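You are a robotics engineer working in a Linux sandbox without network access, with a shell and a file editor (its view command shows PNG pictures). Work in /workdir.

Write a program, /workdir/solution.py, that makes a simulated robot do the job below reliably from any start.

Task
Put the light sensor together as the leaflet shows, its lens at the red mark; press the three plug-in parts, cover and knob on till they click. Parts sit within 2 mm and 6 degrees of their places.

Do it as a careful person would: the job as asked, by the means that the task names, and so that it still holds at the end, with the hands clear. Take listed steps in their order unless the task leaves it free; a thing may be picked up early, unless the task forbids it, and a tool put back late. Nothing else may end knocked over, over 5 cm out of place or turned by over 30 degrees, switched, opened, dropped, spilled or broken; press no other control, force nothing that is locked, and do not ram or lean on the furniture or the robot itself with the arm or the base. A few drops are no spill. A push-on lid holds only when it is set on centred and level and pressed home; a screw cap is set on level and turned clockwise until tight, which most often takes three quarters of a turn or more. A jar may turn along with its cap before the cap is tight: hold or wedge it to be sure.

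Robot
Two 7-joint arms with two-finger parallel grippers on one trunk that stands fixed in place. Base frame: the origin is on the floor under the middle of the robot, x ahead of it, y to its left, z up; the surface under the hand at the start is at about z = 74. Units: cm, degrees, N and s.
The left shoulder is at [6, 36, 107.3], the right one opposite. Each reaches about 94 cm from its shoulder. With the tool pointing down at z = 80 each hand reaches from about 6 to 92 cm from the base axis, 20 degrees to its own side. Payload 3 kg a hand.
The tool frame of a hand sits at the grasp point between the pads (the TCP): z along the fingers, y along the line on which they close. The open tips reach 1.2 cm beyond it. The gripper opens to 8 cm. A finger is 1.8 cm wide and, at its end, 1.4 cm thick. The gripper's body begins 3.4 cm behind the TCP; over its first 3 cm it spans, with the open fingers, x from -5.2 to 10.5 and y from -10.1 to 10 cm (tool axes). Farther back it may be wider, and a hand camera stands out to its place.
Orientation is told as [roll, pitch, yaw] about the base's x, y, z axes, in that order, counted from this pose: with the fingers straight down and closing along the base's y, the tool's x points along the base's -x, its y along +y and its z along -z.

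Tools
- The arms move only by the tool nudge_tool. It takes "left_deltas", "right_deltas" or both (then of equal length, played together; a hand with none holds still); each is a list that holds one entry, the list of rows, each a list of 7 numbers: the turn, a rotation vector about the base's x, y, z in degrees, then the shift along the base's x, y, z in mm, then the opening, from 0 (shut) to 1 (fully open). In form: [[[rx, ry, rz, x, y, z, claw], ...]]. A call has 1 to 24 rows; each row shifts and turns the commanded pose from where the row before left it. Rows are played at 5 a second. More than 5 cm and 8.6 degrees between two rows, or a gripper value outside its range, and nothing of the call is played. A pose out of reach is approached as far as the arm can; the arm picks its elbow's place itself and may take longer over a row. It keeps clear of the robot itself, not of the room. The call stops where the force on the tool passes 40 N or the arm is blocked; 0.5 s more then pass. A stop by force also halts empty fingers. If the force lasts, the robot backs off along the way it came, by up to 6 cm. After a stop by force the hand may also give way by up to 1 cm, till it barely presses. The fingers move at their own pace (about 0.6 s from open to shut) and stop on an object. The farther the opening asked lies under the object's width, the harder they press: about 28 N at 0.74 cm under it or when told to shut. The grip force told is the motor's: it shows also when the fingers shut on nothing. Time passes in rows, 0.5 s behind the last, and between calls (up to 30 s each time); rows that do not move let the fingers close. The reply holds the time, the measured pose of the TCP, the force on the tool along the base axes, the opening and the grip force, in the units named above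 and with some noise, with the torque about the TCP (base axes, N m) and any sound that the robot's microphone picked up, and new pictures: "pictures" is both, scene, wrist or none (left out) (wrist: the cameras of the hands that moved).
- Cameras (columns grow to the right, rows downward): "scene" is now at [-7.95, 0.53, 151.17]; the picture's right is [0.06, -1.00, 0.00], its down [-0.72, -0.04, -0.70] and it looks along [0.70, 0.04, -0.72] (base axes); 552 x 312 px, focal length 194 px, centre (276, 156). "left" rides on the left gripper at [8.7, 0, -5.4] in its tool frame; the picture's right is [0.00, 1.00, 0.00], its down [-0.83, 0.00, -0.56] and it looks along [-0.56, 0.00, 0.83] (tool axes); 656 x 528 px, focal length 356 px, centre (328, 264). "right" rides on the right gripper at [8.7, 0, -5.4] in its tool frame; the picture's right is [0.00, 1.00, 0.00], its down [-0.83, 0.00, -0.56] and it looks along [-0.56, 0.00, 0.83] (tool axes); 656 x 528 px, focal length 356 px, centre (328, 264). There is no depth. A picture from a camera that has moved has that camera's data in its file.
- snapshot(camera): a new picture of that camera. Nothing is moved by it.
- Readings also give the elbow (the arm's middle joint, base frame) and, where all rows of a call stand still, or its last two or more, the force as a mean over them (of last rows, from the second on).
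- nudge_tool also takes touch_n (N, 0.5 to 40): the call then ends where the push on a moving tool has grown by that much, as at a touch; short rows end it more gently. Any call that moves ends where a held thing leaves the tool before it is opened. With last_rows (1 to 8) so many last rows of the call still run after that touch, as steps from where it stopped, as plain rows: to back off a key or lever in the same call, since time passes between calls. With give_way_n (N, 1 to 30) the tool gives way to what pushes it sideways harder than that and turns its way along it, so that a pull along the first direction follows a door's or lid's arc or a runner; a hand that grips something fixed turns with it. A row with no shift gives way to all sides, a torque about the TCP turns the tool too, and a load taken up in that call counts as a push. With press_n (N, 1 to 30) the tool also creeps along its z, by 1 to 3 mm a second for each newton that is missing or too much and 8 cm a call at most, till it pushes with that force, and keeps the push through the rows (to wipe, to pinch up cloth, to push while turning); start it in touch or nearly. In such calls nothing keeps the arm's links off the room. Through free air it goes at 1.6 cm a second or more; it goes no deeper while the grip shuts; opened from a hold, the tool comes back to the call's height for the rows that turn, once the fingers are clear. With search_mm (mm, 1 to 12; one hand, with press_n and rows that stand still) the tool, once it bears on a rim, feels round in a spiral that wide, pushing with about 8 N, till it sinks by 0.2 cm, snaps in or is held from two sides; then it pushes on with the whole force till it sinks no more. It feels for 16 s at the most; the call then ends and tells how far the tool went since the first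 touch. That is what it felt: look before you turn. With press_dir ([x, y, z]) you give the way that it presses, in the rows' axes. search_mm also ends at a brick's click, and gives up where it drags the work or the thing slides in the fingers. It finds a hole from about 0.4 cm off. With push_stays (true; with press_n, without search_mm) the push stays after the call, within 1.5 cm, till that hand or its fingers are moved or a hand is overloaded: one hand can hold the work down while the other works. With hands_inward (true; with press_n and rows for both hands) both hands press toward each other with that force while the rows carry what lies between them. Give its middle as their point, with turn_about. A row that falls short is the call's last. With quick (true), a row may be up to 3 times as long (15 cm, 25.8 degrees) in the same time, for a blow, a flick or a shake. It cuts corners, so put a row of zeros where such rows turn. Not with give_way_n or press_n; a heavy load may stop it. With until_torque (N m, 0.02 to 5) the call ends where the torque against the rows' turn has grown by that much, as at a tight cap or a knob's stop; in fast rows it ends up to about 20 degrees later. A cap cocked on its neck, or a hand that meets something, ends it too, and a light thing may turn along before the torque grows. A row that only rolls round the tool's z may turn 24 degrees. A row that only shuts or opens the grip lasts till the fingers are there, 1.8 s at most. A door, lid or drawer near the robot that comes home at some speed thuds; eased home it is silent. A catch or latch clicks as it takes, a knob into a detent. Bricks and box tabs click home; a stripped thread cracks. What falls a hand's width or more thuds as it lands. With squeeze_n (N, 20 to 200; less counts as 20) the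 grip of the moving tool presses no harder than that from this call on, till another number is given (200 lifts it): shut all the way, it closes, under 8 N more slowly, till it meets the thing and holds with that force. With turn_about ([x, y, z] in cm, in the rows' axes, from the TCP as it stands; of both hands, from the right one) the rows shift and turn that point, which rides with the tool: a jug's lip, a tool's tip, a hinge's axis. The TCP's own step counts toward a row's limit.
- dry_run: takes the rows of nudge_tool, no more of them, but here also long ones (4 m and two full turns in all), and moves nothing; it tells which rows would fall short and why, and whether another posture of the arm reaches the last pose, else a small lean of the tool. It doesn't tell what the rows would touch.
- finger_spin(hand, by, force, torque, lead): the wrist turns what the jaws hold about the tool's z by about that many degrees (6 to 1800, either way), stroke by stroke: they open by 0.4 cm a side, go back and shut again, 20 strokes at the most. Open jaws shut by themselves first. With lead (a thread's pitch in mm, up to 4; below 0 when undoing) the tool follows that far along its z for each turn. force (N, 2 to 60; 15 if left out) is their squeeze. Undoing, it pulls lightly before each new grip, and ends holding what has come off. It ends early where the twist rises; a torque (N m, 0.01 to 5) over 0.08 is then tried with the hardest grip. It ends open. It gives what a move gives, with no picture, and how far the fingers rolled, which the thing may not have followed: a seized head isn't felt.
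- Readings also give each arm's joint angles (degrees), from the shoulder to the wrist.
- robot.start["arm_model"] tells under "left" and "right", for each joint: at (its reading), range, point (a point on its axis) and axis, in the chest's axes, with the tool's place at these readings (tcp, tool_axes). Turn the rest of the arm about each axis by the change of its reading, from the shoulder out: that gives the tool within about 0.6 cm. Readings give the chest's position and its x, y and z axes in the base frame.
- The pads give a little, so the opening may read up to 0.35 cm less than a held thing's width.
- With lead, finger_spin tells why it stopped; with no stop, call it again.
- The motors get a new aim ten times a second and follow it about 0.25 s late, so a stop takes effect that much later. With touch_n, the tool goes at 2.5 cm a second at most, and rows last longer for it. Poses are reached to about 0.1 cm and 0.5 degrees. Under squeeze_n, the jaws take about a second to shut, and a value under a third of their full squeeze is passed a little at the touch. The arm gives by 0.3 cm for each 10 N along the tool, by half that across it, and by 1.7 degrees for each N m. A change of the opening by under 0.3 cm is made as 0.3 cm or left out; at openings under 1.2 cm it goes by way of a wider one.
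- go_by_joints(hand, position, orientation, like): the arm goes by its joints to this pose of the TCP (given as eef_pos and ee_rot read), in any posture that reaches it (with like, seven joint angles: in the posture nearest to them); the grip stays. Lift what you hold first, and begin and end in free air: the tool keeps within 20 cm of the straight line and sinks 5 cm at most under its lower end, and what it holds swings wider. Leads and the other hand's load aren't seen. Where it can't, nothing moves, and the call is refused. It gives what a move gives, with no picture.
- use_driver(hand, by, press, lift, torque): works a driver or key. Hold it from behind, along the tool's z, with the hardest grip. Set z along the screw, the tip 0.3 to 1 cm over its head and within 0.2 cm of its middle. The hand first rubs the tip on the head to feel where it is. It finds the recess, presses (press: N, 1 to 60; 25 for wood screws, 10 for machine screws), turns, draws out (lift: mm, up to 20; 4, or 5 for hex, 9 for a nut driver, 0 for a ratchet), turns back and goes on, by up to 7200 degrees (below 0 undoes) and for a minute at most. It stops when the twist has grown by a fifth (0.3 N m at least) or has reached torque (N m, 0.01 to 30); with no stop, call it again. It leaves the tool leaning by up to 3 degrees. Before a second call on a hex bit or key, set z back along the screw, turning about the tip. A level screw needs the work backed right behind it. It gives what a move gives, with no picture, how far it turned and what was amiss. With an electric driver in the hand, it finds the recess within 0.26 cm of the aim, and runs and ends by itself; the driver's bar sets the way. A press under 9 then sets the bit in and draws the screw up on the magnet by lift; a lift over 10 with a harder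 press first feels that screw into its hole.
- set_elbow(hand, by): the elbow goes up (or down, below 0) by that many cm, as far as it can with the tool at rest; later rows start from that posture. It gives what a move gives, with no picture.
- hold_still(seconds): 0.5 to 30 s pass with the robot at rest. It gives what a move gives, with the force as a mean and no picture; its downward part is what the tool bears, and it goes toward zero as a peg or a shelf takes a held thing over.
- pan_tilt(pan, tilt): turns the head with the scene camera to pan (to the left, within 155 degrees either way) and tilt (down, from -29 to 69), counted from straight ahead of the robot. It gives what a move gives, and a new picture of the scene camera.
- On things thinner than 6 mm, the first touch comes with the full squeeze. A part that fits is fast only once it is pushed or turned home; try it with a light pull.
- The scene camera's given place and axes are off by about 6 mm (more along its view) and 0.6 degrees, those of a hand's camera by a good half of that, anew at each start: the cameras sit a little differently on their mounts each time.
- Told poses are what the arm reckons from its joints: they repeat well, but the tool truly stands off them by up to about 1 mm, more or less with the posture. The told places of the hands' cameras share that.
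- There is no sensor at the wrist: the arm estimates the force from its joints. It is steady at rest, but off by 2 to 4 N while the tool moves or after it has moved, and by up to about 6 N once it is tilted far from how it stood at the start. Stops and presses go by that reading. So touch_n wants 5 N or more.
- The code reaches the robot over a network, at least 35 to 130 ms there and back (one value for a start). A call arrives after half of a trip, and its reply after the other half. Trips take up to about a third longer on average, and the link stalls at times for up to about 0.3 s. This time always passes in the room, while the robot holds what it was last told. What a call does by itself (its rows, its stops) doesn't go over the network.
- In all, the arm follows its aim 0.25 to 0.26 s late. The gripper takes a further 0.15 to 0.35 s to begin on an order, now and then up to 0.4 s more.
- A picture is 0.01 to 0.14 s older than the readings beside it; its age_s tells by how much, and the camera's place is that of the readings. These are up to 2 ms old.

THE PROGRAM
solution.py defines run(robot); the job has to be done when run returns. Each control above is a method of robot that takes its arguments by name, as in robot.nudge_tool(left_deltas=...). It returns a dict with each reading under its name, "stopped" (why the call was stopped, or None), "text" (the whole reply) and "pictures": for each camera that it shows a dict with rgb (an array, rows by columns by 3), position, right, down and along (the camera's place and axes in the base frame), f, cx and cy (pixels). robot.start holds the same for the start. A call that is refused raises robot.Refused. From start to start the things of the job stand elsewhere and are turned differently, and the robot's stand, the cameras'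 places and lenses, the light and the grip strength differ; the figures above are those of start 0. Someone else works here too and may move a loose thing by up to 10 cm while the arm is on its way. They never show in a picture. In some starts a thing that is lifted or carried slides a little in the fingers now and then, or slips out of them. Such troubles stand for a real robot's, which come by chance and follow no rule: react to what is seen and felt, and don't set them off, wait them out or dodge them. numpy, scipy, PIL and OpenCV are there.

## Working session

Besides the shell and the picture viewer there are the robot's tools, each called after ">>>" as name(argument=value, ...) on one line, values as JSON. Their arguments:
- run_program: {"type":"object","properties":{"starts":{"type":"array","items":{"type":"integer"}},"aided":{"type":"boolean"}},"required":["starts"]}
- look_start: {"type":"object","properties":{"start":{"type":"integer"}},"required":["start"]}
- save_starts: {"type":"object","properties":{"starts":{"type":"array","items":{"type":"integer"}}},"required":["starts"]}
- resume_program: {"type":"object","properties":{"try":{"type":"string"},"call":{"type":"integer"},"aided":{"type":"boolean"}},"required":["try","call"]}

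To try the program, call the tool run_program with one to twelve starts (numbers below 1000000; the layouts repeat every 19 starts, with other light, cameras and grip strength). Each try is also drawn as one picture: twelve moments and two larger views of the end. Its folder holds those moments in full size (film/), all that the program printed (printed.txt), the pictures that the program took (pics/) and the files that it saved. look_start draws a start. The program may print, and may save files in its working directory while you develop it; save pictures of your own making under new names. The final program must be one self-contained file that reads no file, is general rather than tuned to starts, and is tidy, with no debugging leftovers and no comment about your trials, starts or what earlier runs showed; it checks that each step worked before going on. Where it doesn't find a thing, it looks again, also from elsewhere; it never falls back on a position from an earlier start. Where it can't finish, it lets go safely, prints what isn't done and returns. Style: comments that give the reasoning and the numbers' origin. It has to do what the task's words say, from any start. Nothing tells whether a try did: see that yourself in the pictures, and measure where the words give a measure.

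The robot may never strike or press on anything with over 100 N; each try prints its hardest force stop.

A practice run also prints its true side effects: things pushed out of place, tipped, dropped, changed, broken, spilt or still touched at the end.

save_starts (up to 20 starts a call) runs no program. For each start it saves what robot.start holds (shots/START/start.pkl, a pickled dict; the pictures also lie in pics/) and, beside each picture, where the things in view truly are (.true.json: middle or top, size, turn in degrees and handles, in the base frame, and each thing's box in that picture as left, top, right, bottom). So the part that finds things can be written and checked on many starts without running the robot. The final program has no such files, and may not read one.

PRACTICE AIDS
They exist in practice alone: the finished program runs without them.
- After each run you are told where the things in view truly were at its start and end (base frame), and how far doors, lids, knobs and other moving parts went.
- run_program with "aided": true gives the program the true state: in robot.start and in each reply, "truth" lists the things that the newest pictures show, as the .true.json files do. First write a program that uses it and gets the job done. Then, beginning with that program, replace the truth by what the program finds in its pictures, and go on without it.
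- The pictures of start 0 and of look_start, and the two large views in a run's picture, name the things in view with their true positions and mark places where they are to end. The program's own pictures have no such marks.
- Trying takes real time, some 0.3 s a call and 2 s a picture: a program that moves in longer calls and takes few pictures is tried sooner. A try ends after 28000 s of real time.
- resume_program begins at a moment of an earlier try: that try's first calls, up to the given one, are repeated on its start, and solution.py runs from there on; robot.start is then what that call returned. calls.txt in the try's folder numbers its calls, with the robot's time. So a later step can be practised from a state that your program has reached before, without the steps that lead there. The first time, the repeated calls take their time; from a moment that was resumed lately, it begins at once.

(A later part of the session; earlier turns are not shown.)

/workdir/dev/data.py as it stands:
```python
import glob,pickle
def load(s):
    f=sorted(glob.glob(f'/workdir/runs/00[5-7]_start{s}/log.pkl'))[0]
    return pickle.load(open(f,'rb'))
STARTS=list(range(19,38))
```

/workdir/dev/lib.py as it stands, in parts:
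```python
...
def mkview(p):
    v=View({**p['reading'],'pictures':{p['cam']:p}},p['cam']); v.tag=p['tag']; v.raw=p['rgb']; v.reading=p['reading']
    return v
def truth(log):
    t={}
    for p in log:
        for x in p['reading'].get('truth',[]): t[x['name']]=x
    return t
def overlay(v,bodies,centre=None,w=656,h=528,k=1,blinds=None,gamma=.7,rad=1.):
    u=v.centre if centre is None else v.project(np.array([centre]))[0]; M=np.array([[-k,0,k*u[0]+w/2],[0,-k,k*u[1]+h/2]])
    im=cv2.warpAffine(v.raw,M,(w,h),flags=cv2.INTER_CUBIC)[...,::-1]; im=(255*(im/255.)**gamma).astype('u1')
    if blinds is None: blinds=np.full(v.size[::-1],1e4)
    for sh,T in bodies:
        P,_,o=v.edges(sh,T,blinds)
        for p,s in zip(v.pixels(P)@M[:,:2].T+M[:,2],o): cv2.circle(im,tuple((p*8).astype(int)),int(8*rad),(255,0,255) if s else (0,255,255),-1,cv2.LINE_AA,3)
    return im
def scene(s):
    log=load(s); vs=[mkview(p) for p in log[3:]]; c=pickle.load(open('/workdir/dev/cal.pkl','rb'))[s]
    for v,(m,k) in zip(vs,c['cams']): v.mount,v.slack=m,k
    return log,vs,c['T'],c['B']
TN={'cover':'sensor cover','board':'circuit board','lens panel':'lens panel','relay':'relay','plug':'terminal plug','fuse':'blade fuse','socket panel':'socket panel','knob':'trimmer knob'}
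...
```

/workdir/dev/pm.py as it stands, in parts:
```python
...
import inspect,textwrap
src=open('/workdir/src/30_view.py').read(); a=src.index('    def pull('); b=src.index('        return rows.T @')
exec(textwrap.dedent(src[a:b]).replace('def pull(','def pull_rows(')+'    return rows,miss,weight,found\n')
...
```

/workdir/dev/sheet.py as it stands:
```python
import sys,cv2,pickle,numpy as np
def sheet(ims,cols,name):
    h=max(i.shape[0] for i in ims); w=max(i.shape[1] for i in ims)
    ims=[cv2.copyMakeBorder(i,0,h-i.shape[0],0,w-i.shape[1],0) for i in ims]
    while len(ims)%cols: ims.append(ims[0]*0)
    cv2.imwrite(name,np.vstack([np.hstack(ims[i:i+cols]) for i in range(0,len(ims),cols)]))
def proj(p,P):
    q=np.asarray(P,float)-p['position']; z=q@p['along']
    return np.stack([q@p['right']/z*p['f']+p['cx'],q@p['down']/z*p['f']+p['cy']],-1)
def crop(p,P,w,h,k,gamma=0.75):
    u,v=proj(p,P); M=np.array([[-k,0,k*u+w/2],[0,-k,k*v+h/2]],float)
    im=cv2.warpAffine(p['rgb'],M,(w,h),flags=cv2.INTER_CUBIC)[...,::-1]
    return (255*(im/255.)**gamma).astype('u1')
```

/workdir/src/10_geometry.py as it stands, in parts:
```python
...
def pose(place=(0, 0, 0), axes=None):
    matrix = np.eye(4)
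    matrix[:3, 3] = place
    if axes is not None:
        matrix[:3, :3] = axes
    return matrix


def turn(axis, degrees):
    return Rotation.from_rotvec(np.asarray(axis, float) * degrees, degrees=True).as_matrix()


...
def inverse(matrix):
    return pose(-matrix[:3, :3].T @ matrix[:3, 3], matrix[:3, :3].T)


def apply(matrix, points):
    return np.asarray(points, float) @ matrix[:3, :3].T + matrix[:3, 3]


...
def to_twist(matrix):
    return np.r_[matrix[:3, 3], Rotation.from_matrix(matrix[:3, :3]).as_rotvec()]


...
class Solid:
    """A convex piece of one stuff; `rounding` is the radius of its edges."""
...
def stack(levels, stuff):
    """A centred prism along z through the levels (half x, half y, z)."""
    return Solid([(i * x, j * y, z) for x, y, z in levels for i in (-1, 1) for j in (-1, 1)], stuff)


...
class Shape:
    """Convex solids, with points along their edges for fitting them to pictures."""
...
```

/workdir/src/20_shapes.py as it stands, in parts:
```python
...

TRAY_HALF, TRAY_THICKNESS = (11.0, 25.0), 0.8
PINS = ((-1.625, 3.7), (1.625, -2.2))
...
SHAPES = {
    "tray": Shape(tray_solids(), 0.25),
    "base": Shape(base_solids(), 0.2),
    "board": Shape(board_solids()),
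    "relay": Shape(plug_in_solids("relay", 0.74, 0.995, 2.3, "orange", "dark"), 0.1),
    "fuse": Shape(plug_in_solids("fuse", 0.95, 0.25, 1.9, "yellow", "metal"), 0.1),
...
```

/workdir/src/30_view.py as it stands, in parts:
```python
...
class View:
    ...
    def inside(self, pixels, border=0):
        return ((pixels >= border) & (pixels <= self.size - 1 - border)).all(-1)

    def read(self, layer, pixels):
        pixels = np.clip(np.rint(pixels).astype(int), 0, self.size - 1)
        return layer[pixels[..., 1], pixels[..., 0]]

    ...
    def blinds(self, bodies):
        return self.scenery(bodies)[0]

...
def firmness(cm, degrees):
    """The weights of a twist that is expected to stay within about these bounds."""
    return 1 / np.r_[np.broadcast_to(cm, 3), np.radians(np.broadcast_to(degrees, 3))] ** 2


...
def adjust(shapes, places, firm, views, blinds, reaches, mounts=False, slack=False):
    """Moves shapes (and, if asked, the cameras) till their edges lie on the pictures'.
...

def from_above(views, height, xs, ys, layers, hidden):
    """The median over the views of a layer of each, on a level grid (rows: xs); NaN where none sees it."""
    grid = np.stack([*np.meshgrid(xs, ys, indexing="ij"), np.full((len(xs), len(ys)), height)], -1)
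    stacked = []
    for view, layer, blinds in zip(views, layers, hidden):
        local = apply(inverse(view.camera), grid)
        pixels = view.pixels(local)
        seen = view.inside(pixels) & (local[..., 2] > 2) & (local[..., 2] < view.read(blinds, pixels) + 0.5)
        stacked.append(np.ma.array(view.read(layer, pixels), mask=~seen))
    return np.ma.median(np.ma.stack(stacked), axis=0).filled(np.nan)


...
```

View /workdir/v/a.png

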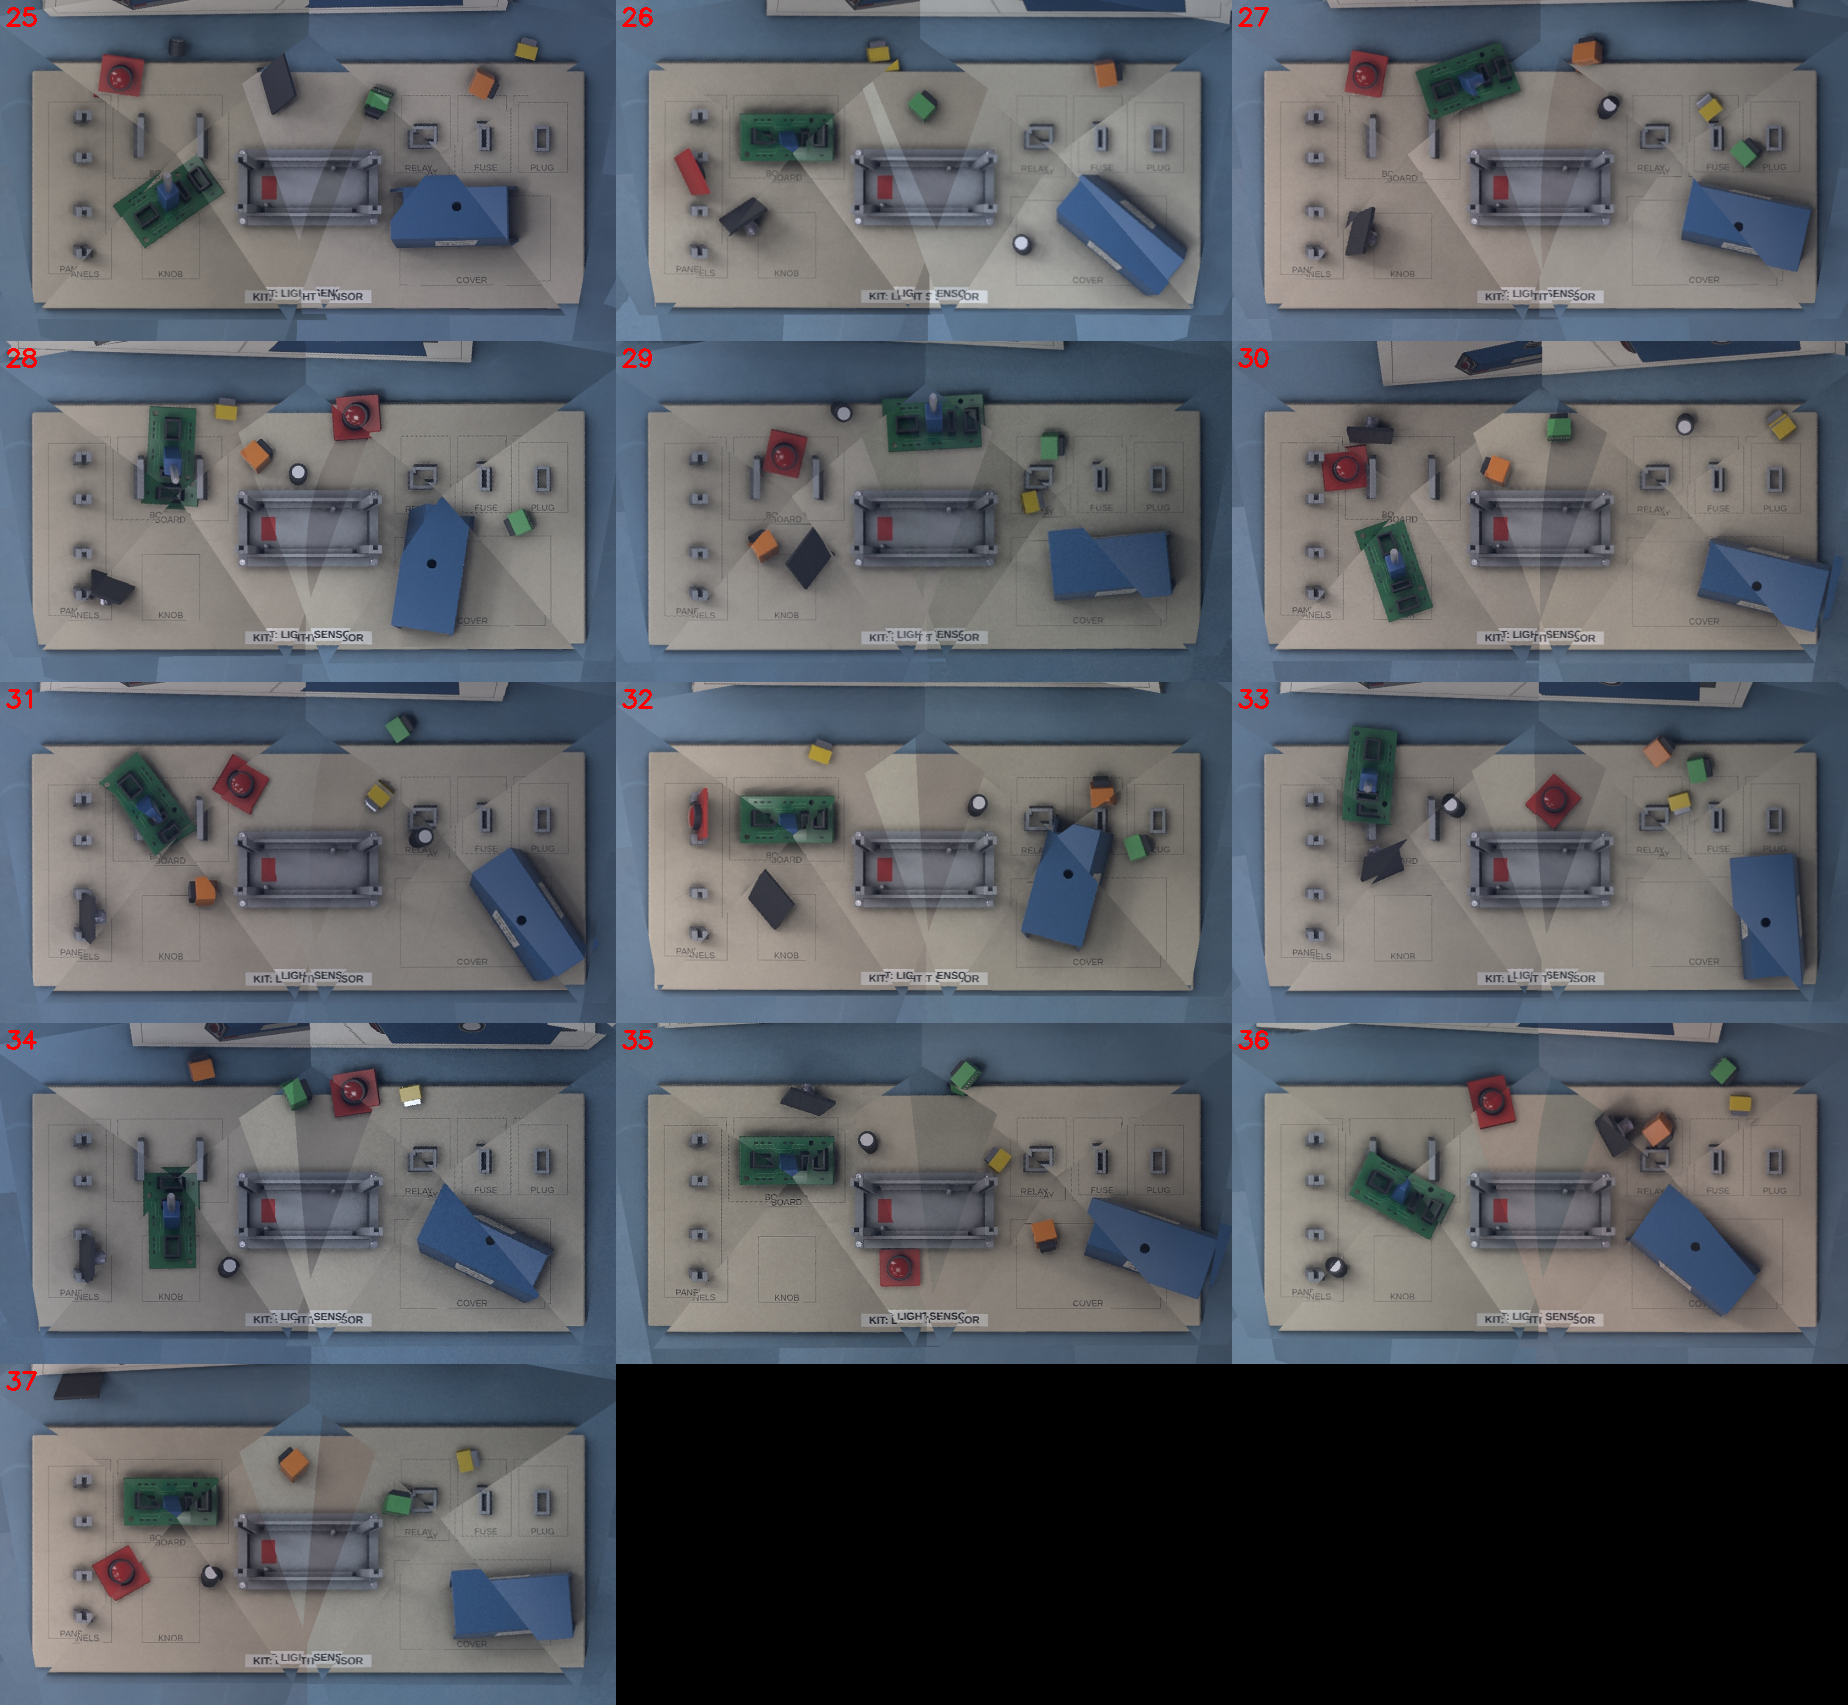

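```bash
cd /workdir; cat > dev/a2.py <<'E'
exec(open('/workdir/dev/lib.py').read())
for s in STARTS:
    tr=truth(load(s)); k=np.array(tr['sensor kit board']['centre'])
    print(s,[(n[-5:],(np.array(t['centre'])-k).round(0).tolist()) for n,t in tr.items() if n not in TN.values() and 'sensor' not in n],(np.array(tr['sensor leaflet']['centre'])-k)[:2])
log=load(37); sheet([cv2.resize(p['rgb'][::-1,::-1,::-1] if p['cam']!='scene' else p['rgb'][...,::-1],None,fx=.7,fy=.7) for p in [log[i] for i in (0,1,3,4,5,10)]],3,'v/b.png')
E
python dev/a2.py
```

```text
19 [('cloth', [-7.0, -47.0, 1.0]), ('shirt', [-3.0, 48.0, 3.0])] [25.2  0.9]
20 [('cloth', [-7.0, -47.0, 1.0]), ('shirt', [-3.0, 48.0, 3.0])] [28.2  3.8]
21 [('shirt', [-3.0, 48.0, 3.0]), ('cloth', [-7.0, -47.0, 1.0])] [25.8  0.5]
22 [('cloth', [-7.0, -47.0, 1.0]), ('shirt', [-3.0, 48.0, 3.0])] [27.1  1.5]
23 [('shirt', [-3.0, 48.0, 3.0]), ('cloth', [-7.0, -47.0, 1.0])] [26.7 -3.5]
24 [('shirt', [-3.0, 48.0, 3.0]), ('cloth', [-7.0, -47.0, 1.0])] [25.7  0.8]
25 [('shirt', [-3.0, 48.0, 3.0]), ('cloth', [-7.0, -47.0, 1.0])] [25.3  3.1]
26 [('cloth', [-7.0, -47.0, 1.0]), ('shirt', [-3.0, 48.0, 3.0])] [25.1 -6.7]
27 [('shirt', [-3.0, 48.0, 3.0]), ('cloth', [-7.0, -47.0, 1.0])] [26.3 -1.5]
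28 [('cloth', [-7.0, -47.0, 1.0]), ('shirt', [-3.0, 48.0, 3.0])] [25.2  5.9]
29 [('shirt', [-3.0, 48.0, 3.0]), ('cloth', [-7.0, -47.0, 1.0])] [26.9  7.8]
30 [('cloth', [-7.0, -47.0, 1.0]), ('shirt', [-3.0, 48.0, 3.0])] [23.9 -5.9]
31 [('cloth', [-7.0, -47.0, 1.0]), ('shirt', [-3.0, 48.0, 3.0])] [25.3  3. ]
32 [('shirt', [-3.0, 48.0, 3.0]), ('cloth', [-7.0, -47.0, 1.0])] [26.2 -0.2]
33 [('cloth', [-7.0, -47.0, 1.0]), ('shirt', [-3.0, 48.0, 3.0])] [24.9  2.1]
34 [('cloth', [-7.0, -47.0, 1.0]), ('shirt', [-3.0, 48.0, 3.0])] [24.2 -5.1]
35 [('shirt', [-3.0, 48.0, 3.0]), ('cloth', [-7.0, -47.0, 1.0])] [27.2  3.6]
36 [('cloth', [-7.0, -47.0, 1.0]), ('shirt', [-3.0, 48.0, 3.0])] [25.9  4.3]
37 [('shirt', [-3.0, 48.0, 3.0]), ('cloth', [-7.0, -47.0, 1.0])] [26.6  4.5]
```

View /workdir/v/b.png

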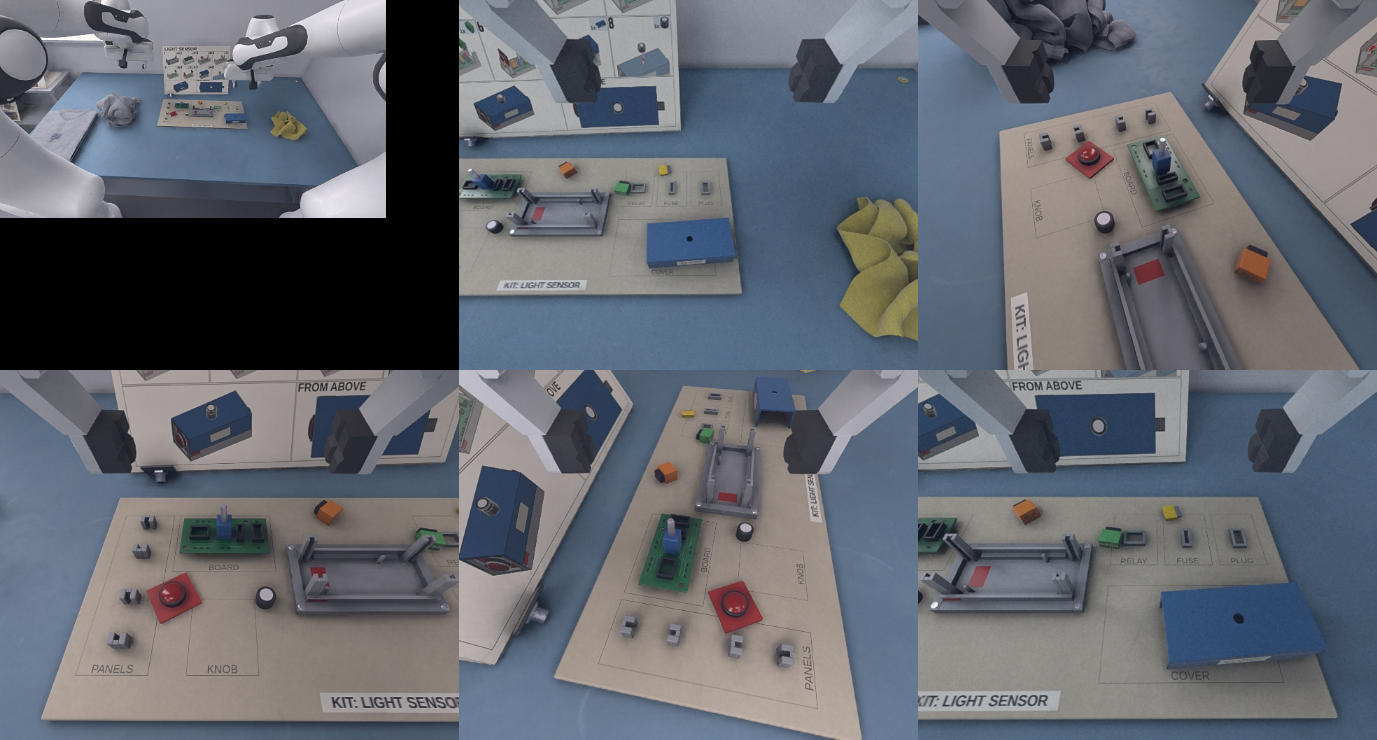

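```bash
cd /workdir; python - <<'E'
import re
p='src/30_view.py'; s=open(p).read()
s=s[:s.index('def from_above')]+'''def warmth_plan(views, height, xs, ys):
    """A level map (rows: xs) of how warm the colour is, from -0.5 (the table) to 0.5 (card and paper)."""
    grid = np.stack([*np.meshgrid(xs, ys, indexing="ij"), np.full((len(xs), len(ys)), height)], -1)
    layers = []
    for view in views:
        local = apply(inverse(view.camera), grid)
        pixels = view.pixels(local)
        seen = view.inside(pixels) & (local[..., 2] > 2) & (local[..., 2] < view.read(view.blinds([]), pixels) + 0.5)
        colour = view.read(view.image, pixels) + 5
        layers.append(np.ma.array(np.log(colour[..., 0] / colour[..., 2]), mask=~seen))
    plan = np.ma.median(np.ma.stack(layers), axis=0).filled(np.nan)
    low, high = np.nanpercentile(plan, [25, 90])
    return np.nan_to_num(np.clip((plan - low) / (high - low), 0, 1) - 0.5).astype(np.float32)


def find_rim(views, height, xs, ys, yaws, beyond):
    """Where an outline is warmest inside and coolest outside: (score up to 1, pose).

    `beyond(x, y)` tells how far a point lies outside the outline; the bands compared are 1.5 cm wide."""
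    cell, margin = 0.5, 60
    xs, ys = (np.arange(low - margin * cell, high + margin * cell, cell) for low, high in (xs, ys))
    plan, span = warmth_plan(views, height, xs, ys), np.arange(-margin, margin + 1) * cell
    offsets, best = np.stack(np.meshgrid(span, span, indexing="ij"), -1), (-1, None)
    for yaw in yaws:
        outside = beyond(*np.moveaxis(offsets @ turn(Z, yaw)[:2, :2], -1, 0))
        inner, outer = (np.abs(outside - band) < 0.75 for band in (-0.75, 0.75))
        score = cv2.matchTemplate(plan, (inner / inner.sum() - outer / outer.sum()).astype(np.float32), cv2.TM_CCORR)
        i, j = np.unravel_index(score.argmax(), score.shape)
        if score[i, j] > best[0]:
            best = (score[i, j], pose((xs[i + margin], ys[j + margin], height), turn(Z, yaw)))
    return best


def find_tray(views):
    return find_rim(views, TABLE_HEIGHT + TRAY_THICKNESS, (35, 100), (-40, 40), range(-90, 90, 2),
                    lambda x, y: np.maximum(np.abs(x) - TRAY_HALF[0], np.abs(y) - TRAY_HALF[1]))


def find_leaflet(views, tray):
    """Its foot, behind the kit board; only the lowest 4 cm count, since higher up it leaves the table."""
    x, y, z = tray[:3, 3]
    return find_rim(views, z - TRAY_THICKNESS, (x + 12, x + 35), (y - 25, y + 25), range(-30, 31),
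                    lambda x, y: np.where(x < 4, np.maximum(-x, np.abs(y) - LEAFLET_HALF), 9))
'''
open(p,'w').write(s)
p='src/20_shapes.py'; s=open(p).read()
s=s.replace('TRAY_HALF, TRAY_THICKNESS = (11.0, 25.0), 0.8','TABLE_HEIGHT = 74.0  # as the task gives it; pictures then put it right\nTRAY_HALF, TRAY_THICKNESS, LEAFLET_HALF = (11.0, 25.0), 0.8, 21.0')
open(p,'w').write(s)
E
cat > dev/a3.py <<'E'
exec(open('/workdir/dev/lib.py').read())
for s in STARTS:
    log,vs,T,B=scene(s); tr=truth(log); t=tr['sensor leaflet']; t0=time.time()
    c0,T0=find_tray([mkview(p) for p in log[:3]])
    c,L=find_leaflet(vs,T); yaw=t['yaw']+90; foot=np.array(t['centre'][:2])-9.65*turn(Z,yaw)[:2,0]
    line=f"{s} {c0:.2f} {(T0-T)[:2,3].round(1)} {c:.2f} {(L[:2,3]-foot).round(1)} {np.degrees(to_twist(L)[5])-yaw:.1f}"
    bl=[v.blinds([(SHAPES['tray'],T)]) for v in vs]
    for d in (10,12,14,16,18.5):
        sh=Shape([Solid([(x,y,z) for y in (-21,21) for x,z in ((0,0),(0,.2),(d,26.5),(d+.3,26.4),(.4,0))],'print')],.5)
        (L2,),f=adjust([sh],[L],[firmness((1,2,.02),(.1,.1,2))],vs,bl,(8,6,4,3,2,1.5,1))
        line+=f' | {f[0]:.2f}'+(f" {(L2[:2,3]-foot).round(1)} {np.degrees(to_twist(L2)[5])-yaw:.1f}" if d==14 else '')
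    print(line,round(time.time()-t0,1))
E
OMP_NUM_THREADS=1 python dev/a3.py
```

```text
19 0.74 [ 0.5 -0.5] 0.70 [ 0.5 -0.9] 1.0 | 0.48 | 0.50 | 0.49 [ 0.4 -0.6] 1.2 | 0.52 | 0.47 2.1
20 0.74 [-0.5 -0. ] 0.69 [ 0.5 -3.1] 2.0 | 0.42 | 0.41 | 0.41 [ 0.8 -2.7] 1.7 | 0.42 | 0.38 2.0
21 0.76 [ 0. -0.] 0.68 [ 0.3 -0.7] 0.0 | 0.55 | 0.57 | 0.56 [ 0.4 -0.1] 0.0 | 0.57 | 0.55 2.3
22 0.62 [0.  0.4] 0.78 [ 0.5 -0.9] 0.0 | 0.51 | 0.53 | 0.54 [ 0.5 -0.6] 0.3 | 0.55 | 0.54 2.1
23 0.65 [-0.5 -0. ] 0.67 [0.4 1.4] -0.0 | 0.39 | 0.39 | 0.41 [0.6 0.3] 1.4 | 0.41 | 0.39 1.5
24 0.68 [0.  0.4] 0.76 [ 0.4 -0.2] 0.0 | 0.55 | 0.57 | 0.56 [0.4 0.2] -0.2 | 0.56 | 0.47 1.7
25 0.65 [ 0. -0.] 0.74 [ 0.3 -0.9] -1.0 | 0.55 | 0.56 | 0.58 [ 0.4 -0.7] -0.1 | 0.57 | 0.56 1.8
26 0.78 [0.  0.5] 0.77 [ 0.5 -2.3] 0.0 | 0.49 | 0.52 | 0.53 [ 0.4 -0.9] 0.3 | 0.44 | 0.43 1.7
27 0.63 [0.  0.4] 0.73 [0.3 1.3] -1.0 | 0.53 | 0.54 | 0.57 [0.4 0.7] 0.2 | 0.56 | 0.56 1.4
28 0.73 [ 0.  -0.1] 0.68 [ 0.4 -0.7] 0.0 | 0.54 | 0.59 | 0.57 [ 0.4 -0. ] -0.2 | 0.59 | 0.57 2.2
29 0.76 [-0.  0.] 0.65 [0.7 2.7] -0.0 | 0.39 | 0.40 | 0.39 [0.8 2.8] -0.9 | 0.38 | 0.41 2.2
30 0.73 [-0.  -0.7] 0.68 [0.3 1.7] 0.0 | 0.52 | 0.52 | 0.50 [0.3 1.1] 0.4 | 0.51 | 0.42 1.8
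31 0.82 [0.  0.4] 0.73 [ 0.3 -1.2] 2.0 | 0.51 | 0.53 | 0.55 [ 0.4 -0.8] 1.0 | 0.55 | 0.39 1.1
32 0.77 [-0.5 -0.1] 0.77 [ 0.5 -0.7] 0.0 | 0.47 | 0.49 | 0.50 [ 0.6 -0.4] -0.0 | 0.51 | 0.47 1.3
33 0.75 [-0.4 -0.1] 0.67 [ 0.2 -1.4] 0.0 | 0.52 | 0.53 | 0.55 [ 0.4 -0.6] 0.0 | 0.55 | 0.55 1.7
34 0.82 [-0. -0.] 0.74 [ 0.5 -1.9] 0.0 | 0.58 | 0.59 | 0.58 [ 0.4 -0.8] -0.1 | 0.59 | 0.53 1.8
35 0.74 [-0.5 -0. ] 0.66 [ 0.4 -1.1] 0.0 | 0.55 | 0.56 | 0.59 [ 0.5 -0.8] 0.5 | 0.59 | 0.57 1.5
36 0.81 [-0. -0.] 0.67 [ 0.3 -2.3] -0.0 | 0.47 | 0.47 | 0.47 [ 0.4 -1.7] -0.2 | 0.47 | 0.46 1.5
37 0.80 [ 0.  -0.5] 0.65 [ 0.5 -1.9] 0.0 | 0.49 | 0.51 | 0.53 [ 0.6 -0.8] 0.4 | 0.53 | 0.50 1.3
```

```bash
cd /workdir; cat > dev/a3.py <<'E'
exec(open('/workdir/dev/lib.py').read())
ims=[]
for s in STARTS:
    log,vs,T,B=scene(s); tr=truth(log); t=tr['sensor leaflet']; t0=time.time()
    c,L=find_leaflet(vs,T); yaw=t['yaw']+90; foot=np.array(t['centre'][:2])-9.65*turn(Z,yaw)[:2,0]
    bl=[v.blinds([(SHAPES['tray'],T)]) for v in vs]
    sh=Shape([Solid([(x,y,z) for y in (-17,17) for x,z in ((0,0),(.02,0.05),(.1,0))],'print')],.5)
    (L2,),f=adjust([sh],[L],[firmness((1,.1,.02),(.1,.1,2))],vs,bl,(6,6,4,3,2,1.5,1))
    print(s,f' {f[0]:.2f}',f" {(L2[:2,3]-foot).round(1)} {np.degrees(to_twist(L2)[5])-yaw:.1f}",end=';')
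    if s in(20,37):
        W=Shape([Solid([(x,y,z) for y in (-21,21) for x,z in ((0,0),(14,26.5),(14.3,26.4),(.4,0))],'print')],.5)
        for i in (0,2): ims.append(overlay(vs[i],[(W,L2)],None,460,370,.7))
sheet(ims,4,'v/b.png')
E
OMP_NUM_THREADS=1 python dev/a3.py
```

```text
19  0.56  [ 0.3 -1. ] 1.3;20  0.50  [ 0.6 -3.2] 1.7;21  0.58  [ 0.4 -0.6] 0.2;22  0.56  [ 0.5 -0.9] 0.3;23  0.53  [0.3 1.4] 1.0;24  0.57  [ 0.3 -0.2] -0.1;25  0.58  [ 0.3 -0.9] -0.1;26  0.51  [ 0.3 -2.4] 0.1;27  0.57  [0.3 1.3] 0.2;28  0.61  [ 0.3 -0.6] 0.1;29  0.51  [0.6 2.7] -0.1;30  0.63  [0.2 1.7] 0.7;31  0.58  [ 0.3 -1.2] 0.8;32  0.54  [ 0.5 -0.8] -0.2;33  0.59  [ 0.3 -1.4] -0.1;34  0.61  [ 0.3 -2. ] -0.4;35  0.61  [ 0.5 -1. ] 0.3;36  0.57  [ 0.3 -2.2] -0.3;37  0.55  [ 0.5 -1.9] 0.2;
```

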